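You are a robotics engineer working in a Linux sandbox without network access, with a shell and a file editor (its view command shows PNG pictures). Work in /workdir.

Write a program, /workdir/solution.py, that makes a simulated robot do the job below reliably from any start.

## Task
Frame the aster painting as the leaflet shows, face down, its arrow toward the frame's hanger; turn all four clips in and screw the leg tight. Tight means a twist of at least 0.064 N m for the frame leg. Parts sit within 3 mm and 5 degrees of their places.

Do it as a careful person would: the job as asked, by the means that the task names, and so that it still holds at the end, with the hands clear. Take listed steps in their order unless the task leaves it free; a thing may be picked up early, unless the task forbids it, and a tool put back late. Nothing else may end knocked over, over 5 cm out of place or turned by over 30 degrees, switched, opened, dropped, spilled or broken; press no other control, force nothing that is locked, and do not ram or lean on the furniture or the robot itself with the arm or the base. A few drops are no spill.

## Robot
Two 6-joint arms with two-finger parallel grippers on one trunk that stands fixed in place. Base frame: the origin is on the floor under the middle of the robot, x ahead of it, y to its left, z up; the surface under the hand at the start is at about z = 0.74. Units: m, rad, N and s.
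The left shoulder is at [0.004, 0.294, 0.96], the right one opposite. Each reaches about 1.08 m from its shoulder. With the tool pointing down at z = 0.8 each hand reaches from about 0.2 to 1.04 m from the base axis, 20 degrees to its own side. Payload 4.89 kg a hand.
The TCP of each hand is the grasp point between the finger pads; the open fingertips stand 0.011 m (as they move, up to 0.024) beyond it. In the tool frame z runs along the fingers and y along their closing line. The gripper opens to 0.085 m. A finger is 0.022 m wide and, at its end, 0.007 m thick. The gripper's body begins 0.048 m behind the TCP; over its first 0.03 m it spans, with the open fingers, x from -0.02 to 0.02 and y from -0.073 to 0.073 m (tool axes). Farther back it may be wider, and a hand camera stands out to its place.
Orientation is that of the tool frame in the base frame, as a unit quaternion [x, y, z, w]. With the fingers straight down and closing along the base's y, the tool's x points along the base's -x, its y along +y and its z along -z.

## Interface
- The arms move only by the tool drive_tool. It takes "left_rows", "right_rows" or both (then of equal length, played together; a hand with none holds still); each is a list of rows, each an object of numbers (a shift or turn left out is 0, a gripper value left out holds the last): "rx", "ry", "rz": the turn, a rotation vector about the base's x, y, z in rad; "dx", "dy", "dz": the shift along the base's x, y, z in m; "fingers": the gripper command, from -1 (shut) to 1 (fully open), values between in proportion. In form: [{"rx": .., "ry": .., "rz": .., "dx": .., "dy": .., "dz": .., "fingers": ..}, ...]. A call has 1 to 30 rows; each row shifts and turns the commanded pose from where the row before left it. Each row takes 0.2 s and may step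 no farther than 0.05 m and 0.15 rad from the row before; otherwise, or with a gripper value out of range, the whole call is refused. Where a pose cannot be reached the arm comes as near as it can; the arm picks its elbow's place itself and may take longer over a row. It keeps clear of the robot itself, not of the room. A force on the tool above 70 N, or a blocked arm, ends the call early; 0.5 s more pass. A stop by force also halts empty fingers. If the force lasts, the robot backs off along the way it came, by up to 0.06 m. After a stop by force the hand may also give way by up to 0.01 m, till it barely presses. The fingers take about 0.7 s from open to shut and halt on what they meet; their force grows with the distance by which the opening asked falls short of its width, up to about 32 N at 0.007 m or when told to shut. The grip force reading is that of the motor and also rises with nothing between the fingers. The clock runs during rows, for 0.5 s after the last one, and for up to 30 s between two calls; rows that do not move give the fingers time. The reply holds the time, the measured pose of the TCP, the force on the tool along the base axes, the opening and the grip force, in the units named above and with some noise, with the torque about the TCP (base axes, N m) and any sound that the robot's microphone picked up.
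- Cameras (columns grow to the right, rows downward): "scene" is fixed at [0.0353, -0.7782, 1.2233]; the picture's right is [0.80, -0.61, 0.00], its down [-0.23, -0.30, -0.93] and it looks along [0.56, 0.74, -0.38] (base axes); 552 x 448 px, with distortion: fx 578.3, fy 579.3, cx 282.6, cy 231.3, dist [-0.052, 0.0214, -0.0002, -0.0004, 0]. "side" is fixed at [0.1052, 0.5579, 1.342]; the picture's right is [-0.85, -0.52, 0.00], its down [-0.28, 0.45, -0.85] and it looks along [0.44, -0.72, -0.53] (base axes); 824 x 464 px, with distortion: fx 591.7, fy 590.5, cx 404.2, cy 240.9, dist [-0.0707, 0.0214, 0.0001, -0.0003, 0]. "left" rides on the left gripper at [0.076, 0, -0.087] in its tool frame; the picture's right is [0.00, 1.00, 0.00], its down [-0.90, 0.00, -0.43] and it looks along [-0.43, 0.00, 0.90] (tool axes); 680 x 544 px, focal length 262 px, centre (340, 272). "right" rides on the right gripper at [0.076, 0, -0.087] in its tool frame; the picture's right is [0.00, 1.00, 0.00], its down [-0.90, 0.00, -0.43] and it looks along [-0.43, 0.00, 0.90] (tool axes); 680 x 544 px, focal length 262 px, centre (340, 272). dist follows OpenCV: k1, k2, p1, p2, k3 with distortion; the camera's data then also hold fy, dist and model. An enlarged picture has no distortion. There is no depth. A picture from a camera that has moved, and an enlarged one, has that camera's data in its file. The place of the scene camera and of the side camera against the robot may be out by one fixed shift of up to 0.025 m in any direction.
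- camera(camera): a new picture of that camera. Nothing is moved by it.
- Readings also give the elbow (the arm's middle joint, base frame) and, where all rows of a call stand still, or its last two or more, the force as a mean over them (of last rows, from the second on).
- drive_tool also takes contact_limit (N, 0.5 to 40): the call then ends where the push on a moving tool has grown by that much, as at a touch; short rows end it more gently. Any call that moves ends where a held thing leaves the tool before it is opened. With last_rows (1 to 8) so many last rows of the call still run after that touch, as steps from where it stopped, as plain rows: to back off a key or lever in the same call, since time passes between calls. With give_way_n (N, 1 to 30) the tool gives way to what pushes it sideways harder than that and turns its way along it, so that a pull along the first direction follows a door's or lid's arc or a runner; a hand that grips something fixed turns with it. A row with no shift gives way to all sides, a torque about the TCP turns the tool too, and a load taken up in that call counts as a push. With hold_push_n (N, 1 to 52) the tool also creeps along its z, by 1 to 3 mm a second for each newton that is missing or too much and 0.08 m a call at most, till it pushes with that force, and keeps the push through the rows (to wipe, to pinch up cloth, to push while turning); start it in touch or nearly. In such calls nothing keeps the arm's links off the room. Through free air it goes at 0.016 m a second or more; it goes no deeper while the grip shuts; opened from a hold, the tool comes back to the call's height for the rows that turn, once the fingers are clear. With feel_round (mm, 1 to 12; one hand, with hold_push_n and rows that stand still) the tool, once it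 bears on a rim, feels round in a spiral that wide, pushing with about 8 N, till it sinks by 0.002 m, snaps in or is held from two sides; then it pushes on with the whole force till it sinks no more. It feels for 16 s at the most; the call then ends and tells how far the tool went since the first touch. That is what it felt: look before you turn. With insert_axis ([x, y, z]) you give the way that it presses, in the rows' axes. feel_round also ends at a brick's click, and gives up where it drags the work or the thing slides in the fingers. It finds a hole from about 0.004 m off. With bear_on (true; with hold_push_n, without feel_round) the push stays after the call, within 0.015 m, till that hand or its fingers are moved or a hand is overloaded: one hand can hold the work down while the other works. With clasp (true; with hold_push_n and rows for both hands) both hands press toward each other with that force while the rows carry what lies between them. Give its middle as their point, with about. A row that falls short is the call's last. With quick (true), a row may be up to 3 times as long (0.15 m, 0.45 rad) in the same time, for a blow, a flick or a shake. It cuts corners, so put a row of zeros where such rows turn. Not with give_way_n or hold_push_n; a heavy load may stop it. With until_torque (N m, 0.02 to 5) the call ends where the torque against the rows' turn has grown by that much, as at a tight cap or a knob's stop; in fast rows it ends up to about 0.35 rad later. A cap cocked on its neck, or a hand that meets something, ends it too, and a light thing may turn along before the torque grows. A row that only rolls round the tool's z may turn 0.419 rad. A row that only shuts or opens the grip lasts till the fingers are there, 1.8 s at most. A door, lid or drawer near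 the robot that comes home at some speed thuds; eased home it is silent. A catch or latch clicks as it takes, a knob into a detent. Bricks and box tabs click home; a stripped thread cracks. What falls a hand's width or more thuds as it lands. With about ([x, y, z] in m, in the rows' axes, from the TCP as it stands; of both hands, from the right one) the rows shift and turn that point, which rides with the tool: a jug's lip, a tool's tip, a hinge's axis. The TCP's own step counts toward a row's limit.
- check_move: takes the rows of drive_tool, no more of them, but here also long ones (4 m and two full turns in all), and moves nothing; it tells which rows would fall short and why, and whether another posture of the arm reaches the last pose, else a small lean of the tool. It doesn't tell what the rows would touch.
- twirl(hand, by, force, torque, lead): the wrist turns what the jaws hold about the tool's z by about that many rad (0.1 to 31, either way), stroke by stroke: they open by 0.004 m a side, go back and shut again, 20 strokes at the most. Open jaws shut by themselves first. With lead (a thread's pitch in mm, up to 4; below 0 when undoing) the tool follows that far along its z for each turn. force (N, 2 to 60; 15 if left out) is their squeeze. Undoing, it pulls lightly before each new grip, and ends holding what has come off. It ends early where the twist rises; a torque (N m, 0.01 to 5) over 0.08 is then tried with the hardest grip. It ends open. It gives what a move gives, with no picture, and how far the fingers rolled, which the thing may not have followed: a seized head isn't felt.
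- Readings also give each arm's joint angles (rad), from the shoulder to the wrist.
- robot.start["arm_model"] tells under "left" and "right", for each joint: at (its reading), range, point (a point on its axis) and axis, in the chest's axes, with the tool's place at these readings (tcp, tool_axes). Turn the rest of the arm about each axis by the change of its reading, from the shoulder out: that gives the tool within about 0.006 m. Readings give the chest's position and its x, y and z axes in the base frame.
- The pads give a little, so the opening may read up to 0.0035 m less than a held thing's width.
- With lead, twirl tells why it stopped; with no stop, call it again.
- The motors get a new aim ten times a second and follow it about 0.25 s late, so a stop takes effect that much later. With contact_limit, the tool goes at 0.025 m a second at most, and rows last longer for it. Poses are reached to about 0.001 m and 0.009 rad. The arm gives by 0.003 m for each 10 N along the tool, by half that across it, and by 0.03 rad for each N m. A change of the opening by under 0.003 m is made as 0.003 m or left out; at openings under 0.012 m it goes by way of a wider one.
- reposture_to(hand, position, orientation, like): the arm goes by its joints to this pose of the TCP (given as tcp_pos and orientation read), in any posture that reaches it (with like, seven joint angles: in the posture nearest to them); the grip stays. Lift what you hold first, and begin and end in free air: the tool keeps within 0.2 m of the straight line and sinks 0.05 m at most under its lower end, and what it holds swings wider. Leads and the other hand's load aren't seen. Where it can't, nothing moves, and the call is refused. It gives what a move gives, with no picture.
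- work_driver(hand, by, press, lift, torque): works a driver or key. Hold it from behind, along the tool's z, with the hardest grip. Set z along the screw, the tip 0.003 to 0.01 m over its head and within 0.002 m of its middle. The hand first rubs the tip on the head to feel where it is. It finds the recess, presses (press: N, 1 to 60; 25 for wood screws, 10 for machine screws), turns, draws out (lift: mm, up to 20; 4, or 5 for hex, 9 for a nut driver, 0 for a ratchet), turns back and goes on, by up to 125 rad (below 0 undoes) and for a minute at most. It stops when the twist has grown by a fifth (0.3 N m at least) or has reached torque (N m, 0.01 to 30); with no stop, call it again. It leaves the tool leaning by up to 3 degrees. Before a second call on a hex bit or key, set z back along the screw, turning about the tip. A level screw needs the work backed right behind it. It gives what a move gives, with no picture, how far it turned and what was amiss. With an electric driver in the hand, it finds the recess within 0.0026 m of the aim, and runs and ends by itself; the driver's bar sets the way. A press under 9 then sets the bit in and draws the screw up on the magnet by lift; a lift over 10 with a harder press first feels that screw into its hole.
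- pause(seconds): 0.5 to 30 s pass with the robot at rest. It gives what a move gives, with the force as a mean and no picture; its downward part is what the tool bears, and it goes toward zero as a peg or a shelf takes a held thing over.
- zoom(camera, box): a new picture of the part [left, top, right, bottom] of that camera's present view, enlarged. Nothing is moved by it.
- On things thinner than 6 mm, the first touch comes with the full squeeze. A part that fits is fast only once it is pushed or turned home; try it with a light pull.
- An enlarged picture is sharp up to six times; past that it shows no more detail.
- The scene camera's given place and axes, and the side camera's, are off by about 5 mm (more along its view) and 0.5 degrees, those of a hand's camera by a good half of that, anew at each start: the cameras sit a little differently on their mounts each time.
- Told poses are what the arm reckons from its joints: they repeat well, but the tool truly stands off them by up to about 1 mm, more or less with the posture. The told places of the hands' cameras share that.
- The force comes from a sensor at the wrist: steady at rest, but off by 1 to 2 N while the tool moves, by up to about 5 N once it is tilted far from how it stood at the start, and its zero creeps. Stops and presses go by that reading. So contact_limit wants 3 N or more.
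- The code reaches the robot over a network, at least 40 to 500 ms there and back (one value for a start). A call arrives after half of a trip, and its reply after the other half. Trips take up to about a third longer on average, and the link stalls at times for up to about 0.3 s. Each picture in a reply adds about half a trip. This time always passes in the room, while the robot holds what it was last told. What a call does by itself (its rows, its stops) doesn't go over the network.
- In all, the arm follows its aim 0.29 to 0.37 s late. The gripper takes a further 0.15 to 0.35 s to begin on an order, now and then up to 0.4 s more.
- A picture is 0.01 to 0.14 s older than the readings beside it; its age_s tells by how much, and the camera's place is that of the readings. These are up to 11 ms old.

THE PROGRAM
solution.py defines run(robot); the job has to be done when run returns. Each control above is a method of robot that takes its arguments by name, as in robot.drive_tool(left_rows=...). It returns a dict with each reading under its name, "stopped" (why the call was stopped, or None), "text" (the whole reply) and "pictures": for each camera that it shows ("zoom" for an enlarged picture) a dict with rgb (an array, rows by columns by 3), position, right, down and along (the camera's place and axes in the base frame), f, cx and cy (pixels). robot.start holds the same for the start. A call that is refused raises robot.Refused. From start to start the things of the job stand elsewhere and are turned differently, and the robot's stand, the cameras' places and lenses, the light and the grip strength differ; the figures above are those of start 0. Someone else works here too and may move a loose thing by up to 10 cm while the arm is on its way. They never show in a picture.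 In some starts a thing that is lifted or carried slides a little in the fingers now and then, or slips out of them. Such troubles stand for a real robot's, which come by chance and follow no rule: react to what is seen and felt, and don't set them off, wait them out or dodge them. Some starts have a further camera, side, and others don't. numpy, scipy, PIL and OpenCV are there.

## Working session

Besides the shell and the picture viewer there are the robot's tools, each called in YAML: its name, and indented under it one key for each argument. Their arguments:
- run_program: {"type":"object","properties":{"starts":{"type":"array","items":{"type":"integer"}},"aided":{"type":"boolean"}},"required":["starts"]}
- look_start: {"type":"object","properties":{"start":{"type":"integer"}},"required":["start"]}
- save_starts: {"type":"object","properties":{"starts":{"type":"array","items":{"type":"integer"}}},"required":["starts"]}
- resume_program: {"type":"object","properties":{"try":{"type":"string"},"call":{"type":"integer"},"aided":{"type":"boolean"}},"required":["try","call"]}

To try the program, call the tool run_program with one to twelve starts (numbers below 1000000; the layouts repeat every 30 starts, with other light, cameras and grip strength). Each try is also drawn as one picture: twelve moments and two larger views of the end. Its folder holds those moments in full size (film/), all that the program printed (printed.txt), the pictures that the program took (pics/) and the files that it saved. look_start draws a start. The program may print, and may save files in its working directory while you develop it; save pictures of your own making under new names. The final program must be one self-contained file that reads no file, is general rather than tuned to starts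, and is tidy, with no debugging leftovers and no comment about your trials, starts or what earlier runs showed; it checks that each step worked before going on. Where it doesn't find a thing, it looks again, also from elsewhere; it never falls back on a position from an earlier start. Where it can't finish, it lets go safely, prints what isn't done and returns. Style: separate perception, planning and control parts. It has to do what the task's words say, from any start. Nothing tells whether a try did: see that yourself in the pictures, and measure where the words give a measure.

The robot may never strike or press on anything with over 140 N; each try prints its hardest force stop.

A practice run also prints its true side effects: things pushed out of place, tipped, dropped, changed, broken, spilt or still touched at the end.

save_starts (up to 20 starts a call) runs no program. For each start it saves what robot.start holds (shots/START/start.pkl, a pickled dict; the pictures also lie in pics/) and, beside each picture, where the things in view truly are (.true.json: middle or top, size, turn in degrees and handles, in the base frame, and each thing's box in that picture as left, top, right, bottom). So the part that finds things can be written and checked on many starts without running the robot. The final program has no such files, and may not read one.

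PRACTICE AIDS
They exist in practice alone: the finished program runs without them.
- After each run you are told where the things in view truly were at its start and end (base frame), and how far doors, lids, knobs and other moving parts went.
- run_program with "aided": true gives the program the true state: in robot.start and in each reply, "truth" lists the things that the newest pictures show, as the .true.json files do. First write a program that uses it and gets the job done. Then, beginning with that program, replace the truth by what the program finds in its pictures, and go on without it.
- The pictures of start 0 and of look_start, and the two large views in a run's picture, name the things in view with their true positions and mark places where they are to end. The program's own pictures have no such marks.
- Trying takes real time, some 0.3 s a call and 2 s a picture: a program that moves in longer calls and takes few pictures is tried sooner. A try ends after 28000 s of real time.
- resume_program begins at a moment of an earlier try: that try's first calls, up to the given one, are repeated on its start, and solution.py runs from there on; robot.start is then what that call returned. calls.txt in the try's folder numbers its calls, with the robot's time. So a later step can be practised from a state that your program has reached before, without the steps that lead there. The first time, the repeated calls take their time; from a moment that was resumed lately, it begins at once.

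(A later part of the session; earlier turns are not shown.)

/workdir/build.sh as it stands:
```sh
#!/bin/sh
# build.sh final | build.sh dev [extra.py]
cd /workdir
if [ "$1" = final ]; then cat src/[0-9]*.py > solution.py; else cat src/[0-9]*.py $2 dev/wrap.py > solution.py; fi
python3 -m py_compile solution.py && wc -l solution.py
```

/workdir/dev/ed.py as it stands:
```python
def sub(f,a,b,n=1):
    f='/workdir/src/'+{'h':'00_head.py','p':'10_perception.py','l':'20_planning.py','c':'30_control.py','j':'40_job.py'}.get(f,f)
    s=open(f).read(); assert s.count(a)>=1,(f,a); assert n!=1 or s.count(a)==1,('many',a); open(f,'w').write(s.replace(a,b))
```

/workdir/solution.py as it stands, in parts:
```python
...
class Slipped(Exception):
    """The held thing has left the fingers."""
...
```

run_program:
  starts: [313,314,315,316,317,318,319,320,321,322,323,324]

```text
start 313: the program ran to its end; ended at 643 s after 254 calls; force stops 0; side effects: none; picture: runs/027_start313/film.png
truly, at the start (base frame, m): acrylic pane middle [0.345, -0.225, 0.799], turned -90.0 degrees; window mount middle [0.48, 0.255, 0.799], turned -90.0 degrees; aster painting middle [0.48, -0.225, 0.799], turned -90.0 degrees; frame backboard middle [0.341, 0.255, 0.799], turned -90.0 degrees; frame leg middle [0.31, -0.055, 0.788], turned -90.0 degrees; picture frame leaflet middle [0.699, 0.122, 0.873], turned -91.0 degrees; left turn clip middle [0.452, 0.098, 0.767], turned to 0.0 degrees (shut 0.0, open 90.0); far turn clip middle [0.508, 0.047, 0.767], turned to 0.0 degrees (shut 0.0, open 90.0); right turn clip middle [0.448, -0.068, 0.767], turned to 0.0 degrees (shut 0.0, open 90.0); picture frame middle [0.45, 0.015, 0.757], turned -90.0 degrees;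 picture frame drawing board middle [0.42, 0.015, 0.75], turned -90.0 degrees; near turn clip middle [0.392, -0.033, 0.767], turned to 0.0 degrees (shut 0.0, open 90.0)
truly, at the end (base frame, m): acrylic pane middle [0.45, 0.013, 0.755], turned -90.0 degrees; window mount middle [0.45, 0.013, 0.757], turned -90.0 degrees; aster painting middle [0.45, 0.013, 0.759], turned -90.0 degrees; frame backboard middle [0.45, 0.013, 0.764], turned -90.0 degrees; frame leg middle [0.476, 0.013, 0.797], turned -91.0 degrees; right turn clip middle [0.459, -0.06, 0.767], turned to 91.0 degrees (shut 0.0, open 90.0); left turn clip middle [0.442, 0.085, 0.767], turned to 89.7 degrees (shut 0.0, open 90.0); near turn clip middle [0.403, -0.026, 0.767], turned to 89.8 degrees (shut 0.0, open 90.0); far turn clip middle [0.498, 0.055, 0.767], turned to 89.2 degrees (shut 0.0, open 90.0); picture frame leaflet middle [0.699, 0.122, 0.873], turned -91.0 degrees
truly, parts that move: left turn clip turns from 0 (shut) to 90 (open) degrees: 0 at the start, 0 to 89.7 on the way, 89.7 at the end; far turn clip turns from 0 (shut) to 90 (open) degrees: 0 at the start, 0 to 89.2 on the way, 89.2 at the end; right turn clip turns from 0 (shut) to 90 (open) degrees: 0 at the start, 0 to 91 on the way, 91 at the end; near turn clip turns from 0 (shut) to 90 (open) degrees: 0 at the start, 0 to 89.8 on the way, 89.8 at the end
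The leg has taken a twist of 0.12 N m.
The painting is framed, the clips are turned in and the leg is tight.

start 314: the program ran to its end; ended at 656 s after 252 calls; force stops 0; side effects: none; picture: runs/027_start314/film.png
truly, at the start (base frame, m): acrylic pane middle [0.345, -0.325, 0.799], turned -90.0 degrees; window mount middle [0.48, 0.155, 0.799], turned -90.0 degrees; aster painting middle [0.48, -0.325, 0.799], turned -90.0 degrees; frame backboard middle [0.341, 0.155, 0.799], turned -90.0 degrees; frame leg middle [0.31, -0.155, 0.788], turned -90.0 degrees; far turn clip middle [0.508, -0.053, 0.767], turned to 0.0 degrees (shut 0.0, open 90.0); picture frame leaflet middle [0.734, -0.173, 0.873], turned -95.0 degrees; left turn clip middle [0.452, -0.002, 0.767], turned to 0.0 degrees (shut 0.0, open 90.0); right turn clip middle [0.448, -0.168, 0.767], turned to 0.0 degrees (shut 0.0, open 90.0); picture frame middle [0.45, -0.085, 0.757], turned -90.0 degrees; near turn clip middle [0.392, -0.133, 0.767], turned to 0.0 degrees (shut 0.0, open 90.0); picture frame drawing board middle [0.42, -0.085, 0.75], turned -90.0 degrees
truly, at the end (base frame, m): acrylic pane middle [0.446, -0.08, 0.755], turned -90.0 degrees; window mount middle [0.445, -0.08, 0.757], turned -89.0 degrees; aster painting middle [0.446, -0.08, 0.759], turned -90.0 degrees; frame backboard middle [0.446, -0.079, 0.764], turned -90.0 degrees; frame leg middle [0.472, -0.079, 0.797], turned -93.0 degrees; left turn clip middle [0.437, -0.007, 0.767], turned to 90.1 degrees (shut 0.0, open 90.0); right turn clip middle [0.454, -0.152, 0.767], turned to 91.4 degrees (shut 0.0, open 90.0); far turn clip middle [0.493, -0.037, 0.767], turned to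 90.2 degrees (shut 0.0, open 90.0); near turn clip middle [0.398, -0.118, 0.767], turned to 90.3 degrees (shut 0.0, open 90.0)
truly, parts that move: far turn clip turns from 0 (shut) to 90 (open) degrees: 0 at the start, 0 to 90.2 on the way, 90.2 at the end; left turn clip turns from 0 (shut) to 90 (open) degrees: 0 at the start, 0 to 90.1 on the way, 90.1 at the end; right turn clip turns from 0 (shut) to 90 (open) degrees: 0 at the start, 0 to 91.4 on the way, 91.4 at the end; near turn clip turns from 0 (shut) to 90 (open) degrees: 0 at the start, 0 to 90.3 on the way, 90.3 at the end
The leg has taken a twist of 0.12 N m.
The painting is framed, the clips are turned in and the leg is tight.

start 315: the program ran to its end; ended at 641 s after 253 calls; force stops 0; side effects: none; picture: runs/027_start315/film.png
truly, at the start (base frame, m): acrylic pane middle [0.295, -0.175, 0.799], turned -90.0 degrees; window mount middle [0.43, 0.305, 0.799], turned -90.0 degrees; aster painting middle [0.43, -0.175, 0.799], turned -90.0 degrees; frame backboard middle [0.291, 0.305, 0.799], turned -90.0 degrees; frame leg middle [0.26, -0.005, 0.788], turned -90.0 degrees; right turn clip middle [0.398, -0.018, 0.767], turned to 0.0 degrees (shut 0.0, open 90.0); picture frame leaflet middle [0.688, 0.095, 0.873], turned -97.0 degrees; far turn clip middle [0.458, 0.097, 0.767], turned to 0.0 degrees (shut 0.0, open 90.0); near turn clip middle [0.342, 0.017, 0.767], turned to 0.0 degrees (shut 0.0, open 90.0); picture frame middle [0.4, 0.065, 0.757], turned -90.0 degrees; left turn clip middle [0.402, 0.148, 0.767], turned to 0.0 degrees (shut 0.0, open 90.0); picture frame drawing board middle [0.37, 0.065, 0.75], turned -90.0 degrees
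truly, at the end (base frame, m): acrylic pane middle [0.397, 0.059, 0.755], turned -91.0 degrees; window mount middle [0.398, 0.059, 0.757], turned -91.0 degrees; aster painting middle [0.397, 0.058, 0.759], turned -91.0 degrees; frame backboard middle [0.397, 0.058, 0.764], turned -92.0 degrees; frame leg middle [0.423, 0.058, 0.797], turned -91.0 degrees; right turn clip middle [0.404, -0.015, 0.767], turned to 89.6 degrees (shut 0.0, open 90.0); left turn clip middle [0.391, 0.131, 0.767], turned to 89.6 degrees (shut 0.0, open 90.0); near turn clip middle [0.349, 0.021, 0.767], turned to 90.1 degrees (shut 0.0, open 90.0); far turn clip middle [0.446, 0.099, 0.767], turned to 90.0 degrees (shut 0.0, open 90.0)
truly, parts that move: right turn clip turns from 0 (shut) to 90 (open) degrees: 0 at the start, 0 to 89.6 on the way, 89.6 at the end; far turn clip turns from 0 (shut) to 90 (open) degrees: 0 at the start, 0 to 90 on the way, 90 at the end; near turn clip turns from 0 (shut) to 90 (open) degrees: 0 at the start, 0 to 90.1 on the way, 90.1 at the end; left turn clip turns from 0 (shut) to 90 (open) degrees: 0 at the start, 0 to 89.6 on the way, 89.6 at the end
The leg has taken a twist of 0.12 N m.
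The painting is framed, the clips are turned in and the leg is tight.

start 316: the program ran to its end; ended at 614 s after 249 calls; force stops 0; side effects: none; picture: runs/027_start316/film.png
truly, at the start (base frame, m): acrylic pane middle [0.295, -0.175, 0.799], turned -90.0 degrees; window mount middle [0.43, 0.305, 0.799], turned -90.0 degrees; aster painting middle [0.43, -0.175, 0.799], turned -90.0 degrees; frame backboard middle [0.291, 0.305, 0.799], turned -90.0 degrees; frame leg middle [0.26, -0.005, 0.788], turned -90.0 degrees; picture frame leaflet middle [0.693, 0.04, 0.873], turned -92.0 degrees; right turn clip middle [0.398, -0.018, 0.767], turned to 0.0 degrees (shut 0.0, open 90.0); left turn clip middle [0.402, 0.148, 0.767], turned to 0.0 degrees (shut 0.0, open 90.0); far turn clip middle [0.458, 0.097, 0.767], turned to 0.0 degrees (shut 0.0, open 90.0); near turn clip middle [0.342, 0.017, 0.767], turned to 0.0 degrees (shut 0.0, open 90.0); picture frame middle [0.4, 0.065, 0.757], turned -90.0 degrees; picture frame drawing board middle [0.37, 0.065, 0.75], turned -90.0 degrees
truly, at the end (base frame, m): acrylic pane middle [0.399, 0.064, 0.755], turned -90.0 degrees; window mount middle [0.399, 0.064, 0.757], turned -90.0 degrees; aster painting middle [0.399, 0.064, 0.759], turned -90.0 degrees; frame backboard middle [0.4, 0.064, 0.764], turned -90.0 degrees; frame leg middle [0.426, 0.064, 0.797], turned -91.0 degrees; left turn clip middle [0.391, 0.136, 0.767], turned to 89.6 degrees (shut 0.0, open 90.0); right turn clip middle [0.408, -0.009, 0.767], turned to 90.5 degrees (shut 0.0, open 90.0); near turn clip middle [0.352, 0.025, 0.767], turned to 90.2 degrees (shut 0.0, open 90.0); far turn clip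 middle [0.446, 0.106, 0.767], turned to 89.6 degrees (shut 0.0, open 90.0)
truly, parts that move: right turn clip turns from 0 (shut) to 90 (open) degrees: 0 at the start, 0 to 90.5 on the way, 90.5 at the end; left turn clip turns from 0 (shut) to 90 (open) degrees: 0 at the start, 0 to 89.6 on the way, 89.6 at the end; far turn clip turns from 0 (shut) to 90 (open) degrees: 0 at the start, 0 to 89.7 on the way, 89.6 at the end; near turn clip turns from 0 (shut) to 90 (open) degrees: 0 at the start, 0 to 90.2 on the way, 90.2 at the end
The leg has taken a twist of 0.12 N m.
The painting is framed, the clips are turned in and the leg is tight.

start 317: the program ran to its end; ended at 638 s after 252 calls; force stops 0; side effects: none; picture: runs/027_start317/film.png
truly, at the start (base frame, m): acrylic pane middle [0.345, -0.225, 0.799], turned -90.0 degrees; window mount middle [0.48, 0.255, 0.799], turned -90.0 degrees; aster painting middle [0.48, -0.225, 0.799], turned -90.0 degrees; frame backboard middle [0.341, 0.255, 0.799], turned -90.0 degrees; frame leg middle [0.31, -0.055, 0.788], turned -90.0 degrees; picture frame leaflet middle [0.719, -0.052, 0.873], turned -86.0 degrees; right turn clip middle [0.448, -0.068, 0.767], turned to 0.0 degrees (shut 0.0, open 90.0); left turn clip middle [0.452, 0.098, 0.767], turned to 0.0 degrees (shut 0.0, open 90.0); far turn clip middle [0.508, 0.047, 0.767], turned to 0.0 degrees (shut 0.0, open 90.0); near turn clip middle [0.392, -0.033, 0.767], turned to 0.0 degrees (shut 0.0, open 90.0); picture frame middle [0.45, 0.015, 0.757], turned -90.0 degrees; light switch rocker middle [1.036, 0.35, 1.143], turned to 7.0 degrees (shut -7.0, open 7.0); picture frame drawing board middle [0.42,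 0.015, 0.75], turned -90.0 degrees
truly, at the end (base frame, m): acrylic pane middle [0.45, 0.015, 0.755], turned -89.0 degrees; window mount middle [0.449, 0.015, 0.757], turned -89.0 degrees; aster painting middle [0.449, 0.016, 0.759], turned -89.0 degrees; frame backboard middle [0.45, 0.015, 0.764], turned -90.0 degrees; frame leg middle [0.476, 0.016, 0.797], turned -90.0 degrees; left turn clip middle [0.44, 0.088, 0.767], turned to 90.3 degrees (shut 0.0, open 90.0); right turn clip middle [0.458, -0.057, 0.767], turned to 89.8 degrees (shut 0.0, open 90.0); near turn clip middle [0.402, -0.023, 0.767], turned to 90.0 degrees (shut 0.0, open 90.0); far turn clip middle [0.496, 0.058, 0.767], turned to 89.9 degrees (shut 0.0, open 90.0)
truly, parts that move: right turn clip turns from 0 (shut) to 90 (open) degrees: 0 at the start, 0 to 89.8 on the way, 89.8 at the end; left turn clip turns from 0 (shut) to 90 (open) degrees: 0 at the start, 0 to 90.3 on the way, 90.3 at the end; far turn clip turns from 0 (shut) to 90 (open) degrees: 0 at the start, 0 to 90.1 on the way, 89.9 at the end; near turn clip turns from 0 (shut) to 90 (open) degrees: 0 at the start, 0 to 90.1 on the way, 90 at the end; light switch rocker turns from -7 (shut) to 7 (open) degrees: 7 at the start, 7 to 7 on the way, 7 at the end
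The leg has taken a twist of 0.12 N m.
The painting is framed, the clips are turned in and the leg is tight.

start 318: the program ran to its end; ended at 625 s after 250 calls; force stops 0; side effects: none; picture: runs/027_start318/film.png
truly, at the start (base frame, m): acrylic pane middle [0.295, -0.275, 0.799], turned -90.0 degrees; window mount middle [0.43, 0.205, 0.799], turned -90.0 degrees; aster painting middle [0.43, -0.275, 0.799], turned -90.0 degrees; frame backboard middle [0.291, 0.205, 0.799], turned -90.0 degrees; frame leg middle [0.26, -0.105, 0.788], turned -90.0 degrees; light switch rocker middle [0.986, 0.3, 1.143], turned to 7.0 degrees (shut -7.0, open 7.0); picture frame leaflet middle [0.681, -0.089, 0.873], turned -85.0 degrees; far turn clip middle [0.458, -0.003, 0.767], turned to 0.0 degrees (shut 0.0, open 90.0); left turn clip middle [0.402, 0.048, 0.767], turned to 0.0 degrees (shut 0.0, open 90.0); right turn clip middle [0.398, -0.118, 0.767], turned to 0.0 degrees (shut 0.0, open 90.0); picture frame middle [0.4, -0.035, 0.757], turned -90.0 degrees
truly, at the end (base frame, m): acrylic pane middle [0.4, -0.036, 0.755], turned -88.0 degrees; window mount middle [0.399, -0.036, 0.757], turned -88.0 degrees; aster painting middle [0.399, -0.036, 0.759], turned -88.0 degrees; frame backboard middle [0.4, -0.036, 0.764], turned -88.0 degrees; frame leg middle [0.426, -0.036, 0.797], turned -91.0 degrees; left turn clip middle [0.389, 0.036, 0.767], turned to 90.2 degrees (shut 0.0, open 90.0); right turn clip middle [0.411, -0.108, 0.767], turned to 91.5 degrees (shut 0.0, open 90.0); near turn clip middle [0.354, -0.076, 0.767], turned to 89.6 degrees (shut 0.0, open 90.0); far turn clip middle [0.446, 0.008, 0.767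], turned to 90.1 degrees (shut 0.0, open 90.0)
truly, parts that move: light switch rocker turns from -7 (shut) to 7 (open) degrees: 7 at the start, 7 to 7 on the way, 7 at the end; far turn clip turns from 0 (shut) to 90 (open) degrees: 0 at the start, 0 to 90.1 on the way, 90.1 at the end; left turn clip turns from 0 (shut) to 90 (open) degrees: 0 at the start, 0 to 90.2 on the way, 90.2 at the end; right turn clip turns from 0 (shut) to 90 (open) degrees: 0 at the start, 0 to 91.5 on the way, 91.5 at the end; near turn clip turns from 0 (shut) to 90 (open) degrees: 0 at the start, 0 to 89.6 on the way, 89.6 at the end
The leg has taken a twist of 0.12 N m.
The painting is framed, the clips are turned in and the leg is tight.

start 319: the program ran to its end; ended at 666 s after 249 calls; force stops 0; side effects: none; picture: runs/027_start319/film.png
truly, at the start (base frame, m): acrylic pane middle [0.295, -0.275, 0.799], turned -90.0 degrees; window mount middle [0.43, 0.205, 0.799], turned -90.0 degrees; aster painting middle [0.43, -0.275, 0.799], turned -90.0 degrees; frame backboard middle [0.291, 0.205, 0.799], turned -90.0 degrees; frame leg middle [0.26, -0.105, 0.788], turned -90.0 degrees; picture frame leaflet middle [0.677, -0.024, 0.873], turned -89.0 degrees; right turn clip middle [0.398, -0.118, 0.767], turned to 0.0 degrees (shut 0.0, open 90.0); far turn clip middle [0.458, -0.003, 0.767], turned to 0.0 degrees (shut 0.0, open 90.0); left turn clip middle [0.402, 0.048, 0.767], turned to 0.0 degrees (shut 0.0, open 90.0); near turn clip middle [0.342, -0.083, 0.767], turned to 0.0 degrees (shut 0.0, open 90.0); picture frame middle [0.4, -0.035, 0.757], turned -90.0 degrees; picture frame drawing board middle [0.37, -0.035, 0.75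], turned -90.0 degrees
truly, at the end (base frame, m): acrylic pane middle [0.4, -0.035, 0.755], turned -90.0 degrees; window mount middle [0.4, -0.035, 0.757], turned -90.0 degrees; aster painting middle [0.4, -0.035, 0.759], turned -90.0 degrees; frame backboard middle [0.4, -0.035, 0.764], turned -91.0 degrees; frame leg middle [0.426, -0.036, 0.797], turned -91.0 degrees; right turn clip middle [0.408, -0.108, 0.767], turned to 90.1 degrees (shut 0.0, open 90.0); left turn clip middle [0.393, 0.037, 0.767], turned to 90.2 degrees (shut 0.0, open 90.0); near turn clip middle [0.352, -0.074, 0.767], turned to 89.8 degrees (shut 0.0, open 90.0); far turn clip middle [0.448, 0.006, 0.767], turned to 89.9 degrees (shut 0.0, open 90.0)
truly, parts that move: right turn clip turns from 0 (shut) to 90 (open) degrees: 0 at the start, 0 to 90.1 on the way, 90.1 at the end; far turn clip turns from 0 (shut) to 90 (open) degrees: 0 at the start, 0 to 89.9 on the way, 89.9 at the end; left turn clip turns from 0 (shut) to 90 (open) degrees: 0 at the start, 0 to 90.3 on the way, 90.2 at the end; near turn clip turns from 0 (shut) to 90 (open) degrees: 0 at the start, 0 to 89.8 on the way, 89.8 at the end
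The leg has taken a twist of 0.12 N m.
The painting is framed, the clips are turned in and the leg is tight.

start 320: the program ran to its end; ended at 682 s after 254 calls; force stops 0; side effects: none; picture: runs/027_start320/film.png
truly, at the start (base frame, m): acrylic pane middle [0.295, -0.225, 0.799], turned -90.0 degrees; window mount middle [0.43, 0.255, 0.799], turned -90.0 degrees; aster painting middle [0.43, -0.225, 0.799], turned -90.0 degrees; frame backboard middle [0.291, 0.255, 0.799], turned -90.0 degrees; frame leg middle [0.26, -0.055, 0.788], turned -90.0 degrees; picture frame leaflet middle [0.662, 0.089, 0.873], turned -91.0 degrees; right turn clip middle [0.398, -0.068, 0.767], turned to 0.0 degrees (shut 0.0, open 90.0); far turn clip middle [0.458, 0.047, 0.767], turned to 0.0 degrees (shut 0.0, open 90.0); near turn clip middle [0.342, -0.033, 0.767], turned to 0.0 degrees (shut 0.0, open 90.0); picture frame middle [0.4, 0.015, 0.757], turned -90.0 degrees; left turn clip middle [0.402, 0.098, 0.767], turned to 0.0 degrees (shut 0.0, open 90.0); picture frame drawing board middle [0.37, 0.015, 0.75], turned -90.0 degrees
truly, at the end (base frame, m): acrylic pane middle [0.396, 0.016, 0.755], turned -90.0 degrees; window mount middle [0.396, 0.017, 0.757], turned -90.0 degrees; aster painting middle [0.397, 0.015, 0.759], turned -90.0 degrees; frame backboard middle [0.397, 0.016, 0.764], turned -90.0 degrees; frame leg middle [0.423, 0.016, 0.797], turned -92.0 degrees; left turn clip middle [0.388, 0.088, 0.767], turned to 90.2 degrees (shut 0.0, open 90.0); right turn clip middle [0.405, -0.057, 0.767], turned to 91.1 degrees (shut 0.0, open 90.0); near turn clip middle [0.349, -0.022, 0.767], turned to 90.6 degrees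 (shut 0.0, open 90.0); far turn clip middle [0.444, 0.058, 0.767], turned to 89.8 degrees (shut 0.0, open 90.0)
truly, parts that move: right turn clip turns from 0 (shut) to 90 (open) degrees: 0 at the start, 0 to 91.1 on the way, 91.1 at the end; far turn clip turns from 0 (shut) to 90 (open) degrees: 0 at the start, 0 to 89.8 on the way, 89.8 at the end; near turn clip turns from 0 (shut) to 90 (open) degrees: 0 at the start, 0 to 90.6 on the way, 90.6 at the end; left turn clip turns from 0 (shut) to 90 (open) degrees: 0 at the start, 0 to 90.2 on the way, 90.2 at the end
The leg has taken a twist of 0.12 N m.
The painting is framed, the clips are turned in and the leg is tight.

start 321: the program ran to its end; ended at 660 s after 251 calls; force stops 0; side effects: none; picture: runs/027_start321/film.png
truly, at the start (base frame, m): acrylic pane middle [0.295, -0.225, 0.799], turned -90.0 degrees; window mount middle [0.43, 0.255, 0.799], turned -90.0 degrees; aster painting middle [0.43, -0.225, 0.799], turned -90.0 degrees; frame backboard middle [0.291, 0.255, 0.799], turned -90.0 degrees; frame leg middle [0.26, -0.055, 0.788], turned -90.0 degrees; picture frame leaflet middle [0.674, 0.105, 0.873], turned -101.0 degrees; light switch rocker middle [0.986, 0.35, 1.143], turned to 7.0 degrees (shut -7.0, open 7.0); right turn clip middle [0.398, -0.068, 0.767], turned to 0.0 degrees (shut 0.0, open 90.0); far turn clip middle [0.458, 0.047, 0.767], turned to 0.0 degrees (shut 0.0, open 90.0)
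truly, at the end (base frame, m): window mount middle [0.401, 0.02, 0.757], turned -90.0 degrees; aster painting middle [0.401, 0.02, 0.759], turned -90.0 degrees; frame backboard middle [0.402, 0.02, 0.764], turned -90.0 degrees; frame leg middle [0.428, 0.02, 0.797], turned -92.0 degrees; left turn clip middle [0.393, 0.092, 0.767], turned to 90.1 degrees (shut 0.0, open 90.0); right turn clip middle [0.41, -0.053, 0.767], turned to 90.0 degrees (shut 0.0, open 90.0); far turn clip middle [0.449, 0.062, 0.767], turned to 90.6 degrees (shut 0.0, open 90.0); near turn clip middle [0.354, -0.018, 0.767], turned to 90.3 degrees (shut 0.0, open 90.0)
truly, parts that move: light switch rocker turns from -7 (shut) to 7 (open) degrees: 7 at the start, 7 to 7 on the way, 7 at the end; right turn clip turns from 0 (shut) to 90 (open) degrees: 0 at the start, 0 to 90 on the way, 90 at the end; far turn clip turns from 0 (shut) to 90 (open) degrees: 0 at the start, 0 to 90.6 on the way, 90.6 at the end; left turn clip turns from 0 (shut) to 90 (open) degrees: 0 at the start, 0 to 90.1 on the way, 90.1 at the end; near turn clip turns from 0 (shut) to 90 (open) degrees: 0 at the start, 0 to 90.4 on the way, 90.3 at the end
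The leg has taken a twist of 0.12 N m.
The painting is framed, the clips are turned in and the leg is tight.

start 322: the program ran to its end; ended at 651 s after 252 calls; force stops 0; side effects: none; picture: runs/027_start322/film.png
truly, at the start (base frame, m): acrylic pane middle [0.295, -0.225, 0.799], turned -90.0 degrees; window mount middle [0.43, 0.255, 0.799], turned -90.0 degrees; aster painting middle [0.43, -0.225, 0.799], turned -90.0 degrees; frame backboard middle [0.291, 0.255, 0.799], turned -90.0 degrees; frame leg middle [0.26, -0.055, 0.788], turned -90.0 degrees; picture frame leaflet middle [0.668, -0.063, 0.873], turned -92.0 degrees; right turn clip middle [0.398, -0.068, 0.767], turned to 0.0 degrees (shut 0.0, open 90.0); near turn clip middle [0.342, -0.033, 0.767], turned to 0.0 degrees (shut 0.0, open 90.0); far turn clip middle [0.458, 0.047, 0.767], turned to 0.0 degrees (shut 0.0, open 90.0); picture frame middle [0.4, 0.015, 0.757], turned -90.0 degrees; left turn clip middle [0.402, 0.098, 0.767], turned to 0.0 degrees (shut 0.0, open 90.0); picture frame drawing board middle [0.37, 0.015, 0.75], turned -90.0 degrees
truly, at the end (base frame, m): acrylic pane middle [0.399, 0.014, 0.755], turned -89.0 degrees; window mount middle [0.399, 0.014, 0.757], turned -90.0 degrees; aster painting middle [0.399, 0.014, 0.759], turned -90.0 degrees; frame backboard middle [0.399, 0.014, 0.764], turned -90.0 degrees; frame leg middle [0.425, 0.014, 0.797], turned -90.0 degrees; left turn clip middle [0.39, 0.086, 0.767], turned to 90.2 degrees (shut 0.0, open 90.0); right turn clip middle [0.408, -0.059, 0.767], turned to 89.4 degrees (shut 0.0, open 90.0); near turn clip middle [0.352, -0.025, 0.767], turned to 90.3 degrees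 (shut 0.0, open 90.0); far turn clip middle [0.446, 0.056, 0.767], turned to 89.8 degrees (shut 0.0, open 90.0)
truly, parts that move: right turn clip turns from 0 (shut) to 90 (open) degrees: 0 at the start, 0 to 89.4 on the way, 89.4 at the end; near turn clip turns from 0 (shut) to 90 (open) degrees: 0 at the start, 0 to 90.3 on the way, 90.3 at the end; far turn clip turns from 0 (shut) to 90 (open) degrees: 0 at the start, 0 to 89.8 on the way, 89.8 at the end; left turn clip turns from 0 (shut) to 90 (open) degrees: 0 at the start, 0 to 90.2 on the way, 90.2 at the end
The leg has taken a twist of 0.12 N m.
The painting is framed, the clips are turned in and the leg is tight.

start 323: the program ran to its end; ended at 650 s after 252 calls; force stops 0; side effects: none; picture: runs/027_start323/film.png
truly, at the start (base frame, m): acrylic pane middle [0.345, -0.225, 0.799], turned -90.0 degrees; window mount middle [0.48, 0.255, 0.799], turned -90.0 degrees; aster painting middle [0.48, -0.225, 0.799], turned -90.0 degrees; frame backboard middle [0.341, 0.255, 0.799], turned -90.0 degrees; frame leg middle [0.31, -0.055, 0.788], turned -90.0 degrees; picture frame leaflet middle [0.727, 0.073, 0.873], turned -94.0 degrees; right turn clip middle [0.448, -0.068, 0.767], turned to 0.0 degrees (shut 0.0, open 90.0); near turn clip middle [0.392, -0.033, 0.767], turned to 0.0 degrees (shut 0.0, open 90.0); left turn clip middle [0.452, 0.098, 0.767], turned to 0.0 degrees (shut 0.0, open 90.0); far turn clip middle [0.508, 0.047, 0.767], turned to 0.0 degrees (shut 0.0, open 90.0); picture frame middle [0.45, 0.015, 0.757], turned -90.0 degrees; picture frame drawing board middle [0.42, 0.015, 0.75], turned -90.0 degrees
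truly, at the end (base frame, m): acrylic pane middle [0.448, 0.018, 0.755], turned -89.0 degrees; window mount middle [0.448, 0.017, 0.757], turned -89.0 degrees; aster painting middle [0.449, 0.017, 0.759], turned -89.0 degrees; frame backboard middle [0.448, 0.018, 0.764], turned -89.0 degrees; frame leg middle [0.474, 0.018, 0.797], turned -91.0 degrees; right turn clip middle [0.458, -0.055, 0.767], turned to 91.6 degrees (shut 0.0, open 90.0); left turn clip middle [0.438, 0.09, 0.767], turned to 89.9 degrees (shut 0.0, open 90.0); near turn clip middle [0.401, -0.021, 0.767], turned to 90.0 degrees (shut 0.0, open 90.0); far turn clip middle [0.494, 0.061, 0.767], turned to 90.6 degrees (shut 0.0, open 90.0)
truly, parts that move: right turn clip turns from 0 (shut) to 90 (open) degrees: 0 at the start, 0 to 91.9 on the way, 91.6 at the end; near turn clip turns from 0 (shut) to 90 (open) degrees: 0 at the start, 0 to 90 on the way, 90 at the end; left turn clip turns from 0 (shut) to 90 (open) degrees: 0 at the start, 0 to 89.9 on the way, 89.9 at the end; far turn clip turns from 0 (shut) to 90 (open) degrees: 0 at the start, 0 to 90.6 on the way, 90.6 at the end
The leg has taken a twist of 0.12 N m.
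The painting is framed, the clips are turned in and the leg is tight.

start 324: the program ran to its end; ended at 613 s after 252 calls; force stops 0; side effects: none; picture: runs/027_start324/film.png
truly, at the start (base frame, m): acrylic pane middle [0.295, -0.225, 0.799], turned -90.0 degrees; window mount middle [0.43, 0.255, 0.799], turned -90.0 degrees; aster painting middle [0.43, -0.225, 0.799], turned -90.0 degrees; frame backboard middle [0.291, 0.255, 0.799], turned -90.0 degrees; frame leg middle [0.26, -0.055, 0.788], turned -90.0 degrees; right turn clip middle [0.398, -0.068, 0.767], turned to 0.0 degrees (shut 0.0, open 90.0); picture frame leaflet middle [0.673, 0.065, 0.873], turned -95.0 degrees; far turn clip middle [0.458, 0.047, 0.767], turned to 0.0 degrees (shut 0.0, open 90.0); near turn clip middle [0.342, -0.033, 0.767], turned to 0.0 degrees (shut 0.0, open 90.0); picture frame middle [0.4, 0.015, 0.757], turned -90.0 degrees; picture frame drawing board middle [0.37, 0.015, 0.75], turned -90.0 degrees; left turn clip middle [0.402, 0.098, 0.767], turned to 0.0 degrees (shut 0.0, open 90.0)
truly, at the end (base frame, m): acrylic pane middle [0.399, 0.014, 0.755], turned -90.0 degrees; window mount middle [0.398, 0.015, 0.757], turned -91.0 degrees; aster painting middle [0.398, 0.015, 0.759], turned -91.0 degrees; frame backboard middle [0.398, 0.015, 0.764], turned -91.0 degrees; frame leg middle [0.424, 0.015, 0.797], turned -92.0 degrees; right turn clip middle [0.406, -0.058, 0.767], turned to 89.6 degrees (shut 0.0, open 90.0); left turn clip middle [0.391, 0.087, 0.767], turned to 89.7 degrees (shut 0.0, open 90.0); near turn clip middle [0.35, -0.023, 0.767], turned to 90.4 degrees (shut 0.0, open 90.0); far turn clip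 middle [0.446, 0.056, 0.767], turned to 90.2 degrees (shut 0.0, open 90.0)
truly, parts that move: right turn clip turns from 0 (shut) to 90 (open) degrees: 0 at the start, 0 to 89.6 on the way, 89.6 at the end; far turn clip turns from 0 (shut) to 90 (open) degrees: 0 at the start, 0 to 90.2 on the way, 90.2 at the end; near turn clip turns from 0 (shut) to 90 (open) degrees: 0 at the start, 0 to 90.4 on the way, 90.4 at the end; left turn clip turns from 0 (shut) to 90 (open) degrees: 0 at the start, 0 to 89.7 on the way, 89.7 at the end
The leg has taken a twist of 0.12 N m.
The painting is framed, the clips are turned in and the leg is tight.
```

```bash
cd /workdir && cat dev/wrap.py; grep -n "leg" runs/025_start217/log.txt | sed -E 's/ M\[[^]]*\]//; s/stopped in row.*changed.*/TOUCH/' | cut -c1-230 | tail -32
```

```text
# ======== development wrapper (not part of the final program) ========
import pickle as _pickle, traceback as _tb, inspect as _inspect
np.set_printoptions(precision=4, suppress=True, linewidth=220)
_LOG = open('log.txt', 'w')
_VIEWS = []
_TRUTH = {}
def _log(*a):
    print(*a, file=_LOG); _LOG.flush()
def _fmt(x):
    if isinstance(x, Pose): return 'P(%s x%s z%s)' % ((x.origin*1e3).round(1), x.x.round(3), x.z.round(3))
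    if isinstance(x, Clip): return 'Clip(%s,%.0f)' % ((x.screw[:2]*1e3).round(1), x.to_go)
    if isinstance(x, (list, tuple)): return '[' + ', '.join(_fmt(i) for i in x) + ']'
    if isinstance(x, (float, np.floating)): return '%.4f' % x
    return str(x).replace('\n', '')
def _where():
    return '>'.join(f.function for f in _inspect.stack(0)[::-1] if isinstance(f.frame.f_locals.get('self'), Job) and f.function not in ('work', 'go', 'look_from'))
class _Robot:
    def __init__(s, r): s.r = r; s.start = r.start; s.Refused = r.Refused; s.n = 0; s.last = {}
    def __getattr__(s, name):
        def call(**k):
            s.n += 1
            rep = getattr(s.r, name)(**k)
            side = k.get('hand') or ('left' if 'left_rows' in k else 'right' if 'right_rows' in k else None)
            o = '%d %s %s' % (s.n, _where(), name[:5])
            if side and side+'_tcp_pos' in rep:
                g = lambda key: rep.get(side+'_'+key)
                o += ' %s t%.0f p%s F%s M%s gap %.1f/%.0f q7 %.1f' % (side[0], rep['time_s'], (np.array(g('tcp_pos'))*1e3).round(1), g('contact_force'), g('moment'), g('finger_gap')*1e3, g('grasp_force'), g('joint angles')[-1])
                ex = [l for l in rep['text'].split('\n') if not l.startswith(('left_', 'right_', 'chest', 'time_s', 'left joints', 'right joints'))]
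                if ex: o += ' || ' + ' | '.join(ex)[:260]
            _log(o)
            for t in rep.get('truth', []):
                v = {q: t[q] for q in ('centre', 'yaw', 'tilt', 'now') if q in t}
                if s.last.get(t['name']) != v and name == 'camera':
                    s.last[t['name']] = v; _log('      T', t['name'], *v.values())
                _TRUTH[t['name']] = t
            return rep
        return call
def _trace(name):
    f = globals()[name]
    def g(*a, **k):
        r = f(*a, **k); _log('    =', name, _fmt(r)); return r
    globals()[name] = g
for _n in TRACED if 'TRACED' in globals() else ('spot_frame', 'spot_board', 'calibrate', 'fit_wooden_top', 'find_clips', 'find_boss', 'find_stands', 'fit_standing', 'read_face', 'find_lying', 'find_leg'):
    if _n in globals(): _trace(_n)
_look = Hand.look
def _look2(self):
    v = _look(self)
    _VIEWS.append(dict(n=self.robot.n, where=_where(), name=self.name, tool=(v.tool.origin, v.tool.axes), opening=v.opening, mount=self.mount, gains=self.gains, told=(v.told.origin, v.told.axes), truth=dict(_TRUTH)))
    return v
Hand.look = _look2
_hu = Hand.height_under
def _hu2(self, *a):
    r = _hu(self, *a); _log('    = height', _fmt(r)); return r
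Hand.height_under = _hu2
_run = run
def run(robot):
    try:
        (dev_run if 'dev_run' in globals() else _run)(_Robot(robot))
    except Exception:
        _log(_tb.format_exc()); print(_tb.format_exc()[-700:])
    _pickle.dump(_VIEWS, open('views.pkl', 'wb'))
7:      T frame leg [0.36, -0.055, 0.788] -90.0 0
385:223 fit_leg>hand_for>take_turn>park drive l t499 p[ 464.5  366.4 1049.3] F[0.2, -0.5, 0.1] gap 85.1/0 q7 -0.2
386:224 fit_leg>see_boss>view_frame>see_frame>go_over drive r t503 p[498.9  67.6 897.1] F[-0.2, 0.7, -0.7] gap 85.1/0 q7 -1.0
387:225 fit_leg>see_boss>view_frame>see_frame camer
390:226 fit_leg>take_leg>measure_stand drive r t507 p[436.8 -55.1 933.8] F[0.2, 0.6, -1.2] gap 85.1/0 q7 0.5
391:227 fit_leg>take_leg>measure_stand camer
393:228 fit_leg>take_leg>pick drive r t510 p[360.2 -56.5 853.5] F[-0.3, 0.5, -0.5] gap 36.9/0 q7 0.6
394:229 fit_leg>take_leg>pick drive r t513 p[360.  -56.4 813.1] F[0.0, 1.0, -0.4] gap 36.9/0 q7 0.6
395:230 fit_leg>take_leg>pick drive r t514 p[360.  -56.2 813.2] F[0.2, 2.0, -0.1] gap 14.8/35 q7 0.6
396:231 fit_leg>take_leg>pick drive r t516 p[359.8 -56.3 833.6] F[-0.1, 1.1, -1.7] gap 14.8/35 q7 0.6
397:232 fit_leg><genexpr>>enter_stud>see_frame><lambda>>carry drive r t519 p[499.4  18.3 859.9] F[-0.3, 0.4, -0.8] gap 14.8/35 q7 0.6
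398:233 fit_leg><genexpr>>enter_stud>see_frame camer
399:      T frame leg [0.5, 0.018, 0.836] -70.0 0
401:234 fit_leg><genexpr>>enter_stud drive r t525 p[499.6  18.5 820. ] F[-0.1, 1.1, 0.4] gap 14.8/36 q7 0.6 || TOUCH
402:235 fit_leg><genexpr>>enter_stud drive r t526 p[499.7  18.5 820. ] F[-0.2, 1.2, 0.4] gap 14.8/35 q7 0.6 || TOUCH
403:236 fit_leg><genexpr>>enter_stud drive r t528 p[525.1  18.5 828.9] F[-0.9, 0.6, -1.3] gap 14.8/34 q7 0.5
404:237 fit_leg><genexpr>>enter_stud drive r t531 p[525.2  18.8 823.5] F[-0.2, 0.5, 0.6] gap 14.8/35 q7 0.5 || TOUCH
405:238 fit_leg><genexpr>>enter_stud drive r t532 p[525.3  18.9 823.6] F[-0.5, 0.3, 0.4] gap 14.8/35 q7 0.5 || TOUCH
406:239 fit_leg>tighten twirl r t584 p[526.1  18.8 822.1] F[-0.4, 1.0, -1.1] gap 22.4/0 q7 0.6 || fingers rolled: 12.566 | strokes: 6
407:240 fit_leg>tighten twirl r t622 p[525.5  19.6 823.5] F[0.2, 0.9, -0.7] gap 22.4/0 q7 -0.3 || fingers rolled: 6.161 | strokes: 5 | stopped: the twist at the wrist rose to the torque asked for
408:241 fit_leg>tighten drive r t623 p[525.6  19.6 823.5] F[0.2, 1.1, -0.7] gap 14.8/35 q7 -0.3
409:242 fit_leg>tighten drive r t626 p[526.3  19.6 823.6] F[1.1, 1.1, -0.8] gap 14.8/35 q7 -0.0
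410:243 fit_leg>tighten drive r t627 p[526.3  19.6 823.6] F[0.1, 1.0, -1.1] gap 37.6/0 q7 -0.0
411:244 fit_leg>tighten drive r t629 p[526.1  19.  865.4] F[-0.7, 1.0, -1.2] gap 37.6/0 q7 -0.0
412:245 fit_leg>tighten drive r t631 p[525.7  19.7 863. ] F[-0.2, 1.0, -0.4] gap 0.0/28 q7 0.5
413:246 fit_leg>tighten drive r t634 p[526.2  19.9 854.7] F[0.2, 0.5, 0.8] gap 0.0/29 q7 0.5 || TOUCH
414:247 fit_leg>tighten drive r t635 p[526.3  20.  854.7] F[0.2, 0.6, 0.8] gap 0.0/25 q7 0.5 || TOUCH
416:248 fit_leg>tighten drive r t636 p[526.2  19.7 864.6] F[-0.4, 0.4, -0.7] gap 0.0/28 q7 0.5
```

```bash
cd /workdir && cat dev/lib.py dev/d.py dev/slide.py
```

```text
import glob
src=''.join(open(f).read() for f in sorted(glob.glob('/workdir/src/[0-9]*.py')))
exec(compile(src,'sol','exec'))
from d import *
np.set_printoptions(precision=2,suppress=True,linewidth=200)
CAMAX=np.array([[0,1,0],[-0.9032,0,-0.4292],[-0.4292,0,0.9032]]).T
def V(p,mount=np.zeros(6),gap=0.085,gains=np.ones(3)):
    R=np.column_stack([p['right'],p['down'],p['along']])@CAMAX.T
    tool=Pose(np.array(p['position'])-R@[0.076,0,-0.087],R)
    return View(p,tool,gap,mount,gains)
import json,os
def views(run):
    """views of a dev run, in order; each has .n .where .truth"""
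    d=glob.glob(f'/workdir/runs/{run}*')[0] if not os.path.isdir(f'/workdir/runs/{run}') else f'/workdir/runs/{run}'
    meta=pickle.load(open(d+'/views.pkl','rb'))
    fs=sorted(f for f in glob.glob(d+'/pics/*.png') if not os.path.basename(f).startswith('000'))
    fs=fs[len(fs)-len(meta):] if len(fs)>len(meta) else fs
    out=[]
    for m,f in zip(meta,fs):
        out.append(Lazy(m,f))
    return out
class Lazy:
    def __init__(s,m,f): s.m=m; s.f=f; s.n=m['n']; s.where=m['where']; s.truth=m['truth']; s.name=m['name']
    def __call__(s):
        m=s.m; p=dict(rgb=cv2.imread(s.f)[:,:,::-1],f=262.5,cx=340.,cy=272.,position=m['told'][0],right=m['told'][1][:,0],down=m['told'][1][:,1],along=m['told'][1][:,2])
        j=json.load(open(s.f[:-4]+'.json')); p.update(f=j['f'],cx=j['cx'],cy=j['cy'])
        assert np.allclose(j['position'],p['position'],atol=1e-3),s.f
        v=View(p,Pose(*m['tool']),m['opening'],m['mount'],m.get('gains',np.ones(3))); v.raw=p['rgb']; return v
import pickle,cv2,numpy as np
STARTS=[0,16,18,20,22,23,41,58]
def data(s):
    p,T=pickle.load(open(f'/workdir/runs/012_start{s}/data.pkl','rb'))
    return {x['tag']:x for x in p},T
def mont(out,ims,cols,sc=1.0,labels=None):
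    o=[]
    for k,i in enumerate(ims):
        i=np.ascontiguousarray(np.clip(i,0,255).astype(np.uint8))
        if i.ndim==2: i=np.dstack([i]*3)
        if sc!=1: i=cv2.resize(i,None,fx=sc,fy=sc,interpolation=cv2.INTER_AREA)
        if labels: cv2.putText(i,str(labels[k]),(4,14),0,0.45,(255,255,0),1)
        o.append(i)
    H=max(i.shape[0] for i in o);W=max(i.shape[1] for i in o)
    def pad(i):
        z=np.zeros((H,W,3),np.uint8); z[:i.shape[0],:i.shape[1]]=i; return z
    o=[pad(i) for i in o]
    while len(o)%cols: o.append(np.zeros((H,W,3),np.uint8))
    cv2.imwrite(out,np.vstack([np.hstack(o[i:i+cols]) for i in range(0,len(o),cols)])[:,:,::-1])
from lib import *
import sys
N={'pane':'acrylic pane','mount':'window mount','painting':'aster painting','backboard':'frame backboard','leg':'frame leg'}
for r in sum((sorted(glob.glob(f'/workdir/runs/{a}*')) for a in sys.argv[1:]),[]):
    o=[]
    for v in views(os.path.basename(r)):
        if v.where.endswith('see_frame') and v.m['opening']<0.016 and v.m['opening']>0.001:
            tool=Pose(*v.m['tool'])
            for k,n in N.items():
                t=v.truth.get(n)
                if t:
                    l=tool.local(t['centre'])*1e3
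                    if abs(l[1])<8 and abs(l[0])<40 and l[2]<75: o.append(f"{k[:4]} {l[0]:.0f},{l[1]:.0f},{l[2]:.0f} h{np.ptp(t.get('foot_top_z',[0]))*1e3:.0f}")
    print(os.path.basename(r)[4:],' | '.join(o))
```

```bash
cd /workdir && for f in runs/0{1[3-9],2[0-5]}_start*/log.txt; do [ -f $f ] && echo "$(basename $(dirname $f)) $(grep 'T frame leg' $f | sed 's/ *T frame leg//' | sed -n '2,3p' | tr '\n' '|')"; done | awk 'NF>1' | grep -v -- '-90.0 0|.*-9[0-4].0 0|$' | head -40; echo; for f in runs/0{1[3-9],2[0-5]}_start*/log.txt; do grep -h 'T frame leg' $f | sed -n 2p; done | wc -l; cd dev; python3 slide.py 02 | cut -c1-200
```

```text
015_start5  [0.427, 0.018, 0.843] -90.0 0|
015_start8  [0.526, 0.011, 0.842] -90.0 0|
016_start13  [0.473, 0.018, 0.843] -89.0 0|
016_start14  [0.477, -0.085, 0.842] -90.0 0|
016_start15  [0.424, 0.064, 0.842] -90.0 0|
016_start17  [0.477, 0.018, 0.843] -89.0 1|
016_start19  [0.423, -0.029, 0.843] -90.0 0|
016_start21  [0.422, 0.012, 0.842] -90.0 0|
016_start24  [0.428, 0.019, 0.843] -90.0 1|
016_start28  [0.47, -0.08, 0.843] -95.0 0|
016_start29  [0.423, 0.065, 0.843] -90.0 0|
017_start25  [0.402, 0.017, 0.834] -90.0 0|
017_start26  [0.397, 0.061, 0.834] -90.0 0|
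017_start27  [0.398, 0.017, 0.835] -90.0 0|
017_start28  [0.447, -0.08, 0.834] -90.0 0|
018_start101  [0.499, 0.116, 0.834] -90.0 0|
018_start102  [0.401, 0.065, 0.834] -90.0 1|
018_start103  [0.448, 0.017, 0.835] -89.0 0|
018_start104  [0.452, -0.085, 0.835] -91.0 0|
018_start105  [0.403, 0.063, 0.834] -89.0 1|
018_start106  [0.402, 0.061, 0.834] -90.0 1|
018_start109  [0.4, -0.033, 0.835] -89.0 1|
018_start110  [0.399, 0.016, 0.835] -90.0 0|
018_start111  [0.403, 0.018, 0.834] -90.0 1|
018_start112  [0.403, 0.016, 0.834] -90.0 1|
019_start105  [0.4, 0.063, 0.834] -90.0 0|
019_start108  [0.397, -0.037, 0.836] -90.0 0|
019_start113  [0.449, 0.018, 0.836] -90.0 0|
019_start114  [0.402, 0.015, 0.835] -90.0 1|
019_start115  [0.398, 0.017, 0.834] -90.0 0|
019_start116  [0.4, 0.067, 0.835] -90.0 1|
019_start117  [0.399, 0.012, 0.835] -89.0 0|
019_start118  [0.452, -0.083, 0.834] -90.0 0|
020_start114  [0.429, 0.015, 0.797] -82.0 0| [0.429, 0.015, 0.797] -84.0 0|
021_start114  [0.429, 0.015, 0.797] -65.0 0| [0.429, 0.015, 0.797] -50.0 0|
022_start119  [0.4, 0.069, 0.835] -102.0 0|
022_start120  [0.494, -0.001, 0.834] -89.0 0| [0.469, -0.082, 1.023] -89.0 0|
024_start205  [0.398, 0.014, 0.835] -90.0 0|
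024_start210  [0.501, -0.079, 0.833] -90.0 0|
024_start211  [0.448, -0.036, 0.835] -90.0 0|

52
start114 
start114 
start119 pane 1,-0,43 h102 | pane 1,0,46 h102 | moun -0,-1,43 h103 | moun -1,-1,43 h102 | pain -2,-0,43 h103 | back 24,-3,42 h103 | back 24,-4,43 h102 | leg 1,-0,25 h67
start120 pane 0,-1,43 h103 | pane 1,-0,43 h102 | moun -2,0,43 h102 | moun -2,1,43 h103 | pain 1,-1,43 h103 | back 22,-3,43 h102 | back 23,-3,43 h102 | leg -0,-1,25 h67 | leg 0,0,25 h67Traceback (most recent call last):
  File "/workdir/dev/slide.py", line 6, in <module>
    for v in views(os.path.basename(r)):
             ~~~~~^^^^^^^^^^^^^^^^^^^^^
  File "/workdir/dev/lib.py", line 15, in views
    meta=pickle.load(open(d+'/views.pkl','rb'))
                     ~~~~^^^^^^^^^^^^^^^^^^^^^
FileNotFoundError: [Errno 2] No such file or directory: '/workdir/runs/023_start201/views.pkl'
```

```bash
cd /workdir && cp solution.py tmp/solution_026.py && cat > tmp/tidy2.py <<'E'
import sys; sys.path.insert(0,'/workdir/dev')
from ed import sub
sub('j','''            except (Failed, Slipped, self.robot.Refused) as trouble:
                left =''','''            except Exception as trouble:    # whatever it is, the hands still have to let go
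                left =''')
sub('c','''                raise Slipped()''','''                raise Slipped("what it held has left the fingers")''')
sub('j','''                raise Slipped()''','''                raise Slipped(f"the {kind} is not in the frame")''')
E
python3 tmp/tidy2.py && ./build.sh final && diff tmp/solution_026.py solution.py; ls shots | tr '\n' ' '; cat dev/aug.py | head -60
```

```text
1377 solution.py
841c841
<                 raise Slipped()
---
>                 raise Slipped("what it held has left the fingers")
1233c1233
<                 raise Slipped()
---
>                 raise Slipped(f"the {kind} is not in the frame")
1367c1367
<             except (Failed, Slipped, self.robot.Refused) as trouble:
---
>             except Exception as trouble:    # whatever it is, the hands still have to let go
0 1 10 11 12 13 14 15 16 17 18 19 2 20 21 22 23 24 25 26 27 28 29 3 4 5 6 7 8 9 from lib import *
import lib
from stress import CONDS
class Run:
    def __init__(s,run):
        s.L=views(run); s.by={l.n:l for l in s.L}; s.base={}; s.GA={}
        for side in('left','right'):
            o=[]
            for l in [l for l in s.L if l.name==side][1:8]:
                l.m.pop('gains',0); im=l().rgb[:330]; g=is_green(im)&(im[...,1]>im[...,0]-5); o.append(np.median(im[g],0))
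            s.base[side]=np.median(o,0)
        c0=np.array(s.L[3].truth['picture frame']['centre']); c0[2]=0.764; s.F0=Pose.level(c0)
    def mk0(s,l,cond,gains):
        v=l(); im=v.raw
        if cond:
            G,rg,bg,bl,no=cond; im=v.raw.astype(np.float32)*(np.array([rg,1,bg])*G/s.base[l.name]).astype(np.float32)
            im=np.where(v.raw>=254,np.maximum(im,min(255,255*G/s.base[l.name][1]*1.2)),im); im=np.clip(im,0,255).astype(np.float32)
            if bl: im=cv2.GaussianBlur(im,(0,0),bl)
            im=np.clip(im+np.random.normal(0,max(no,.7),im.shape),0,255).astype(np.uint8)
        return View(dict(rgb=im,f=v.focal,cx=v.centre[0],cy=v.centre[1],position=v.told.origin,right=v.told.x,down=v.told.y,along=v.told.z),v.tool,v.opening,l.m['mount'],gains)
    def __call__(s,n,cond='same'):
        l=s.by[n]; cond=CONDS[cond]
        if (l.name,cond) not in s.GA: s.GA[l.name,cond]=board_gains(s.mk0([k for k in s.L if k.name==l.name][0],cond,np.ones(3)))
        return s.mk0(l,cond,s.GA[l.name,cond])
    def frame(s,n):
        l=s.by[n]; t=l.truth.get('frame backboard')
        if not(t and t['centre'][2]<0.77): t=l.truth['picture frame']
        return Pose.level([*t['centre'][:2],0.764],t['yaw']+90)
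def show_support():
    _b=lib.borne_out
    def b(s,l): print('  support',s); return _b(s,l)
    lib.borne_out=b
```

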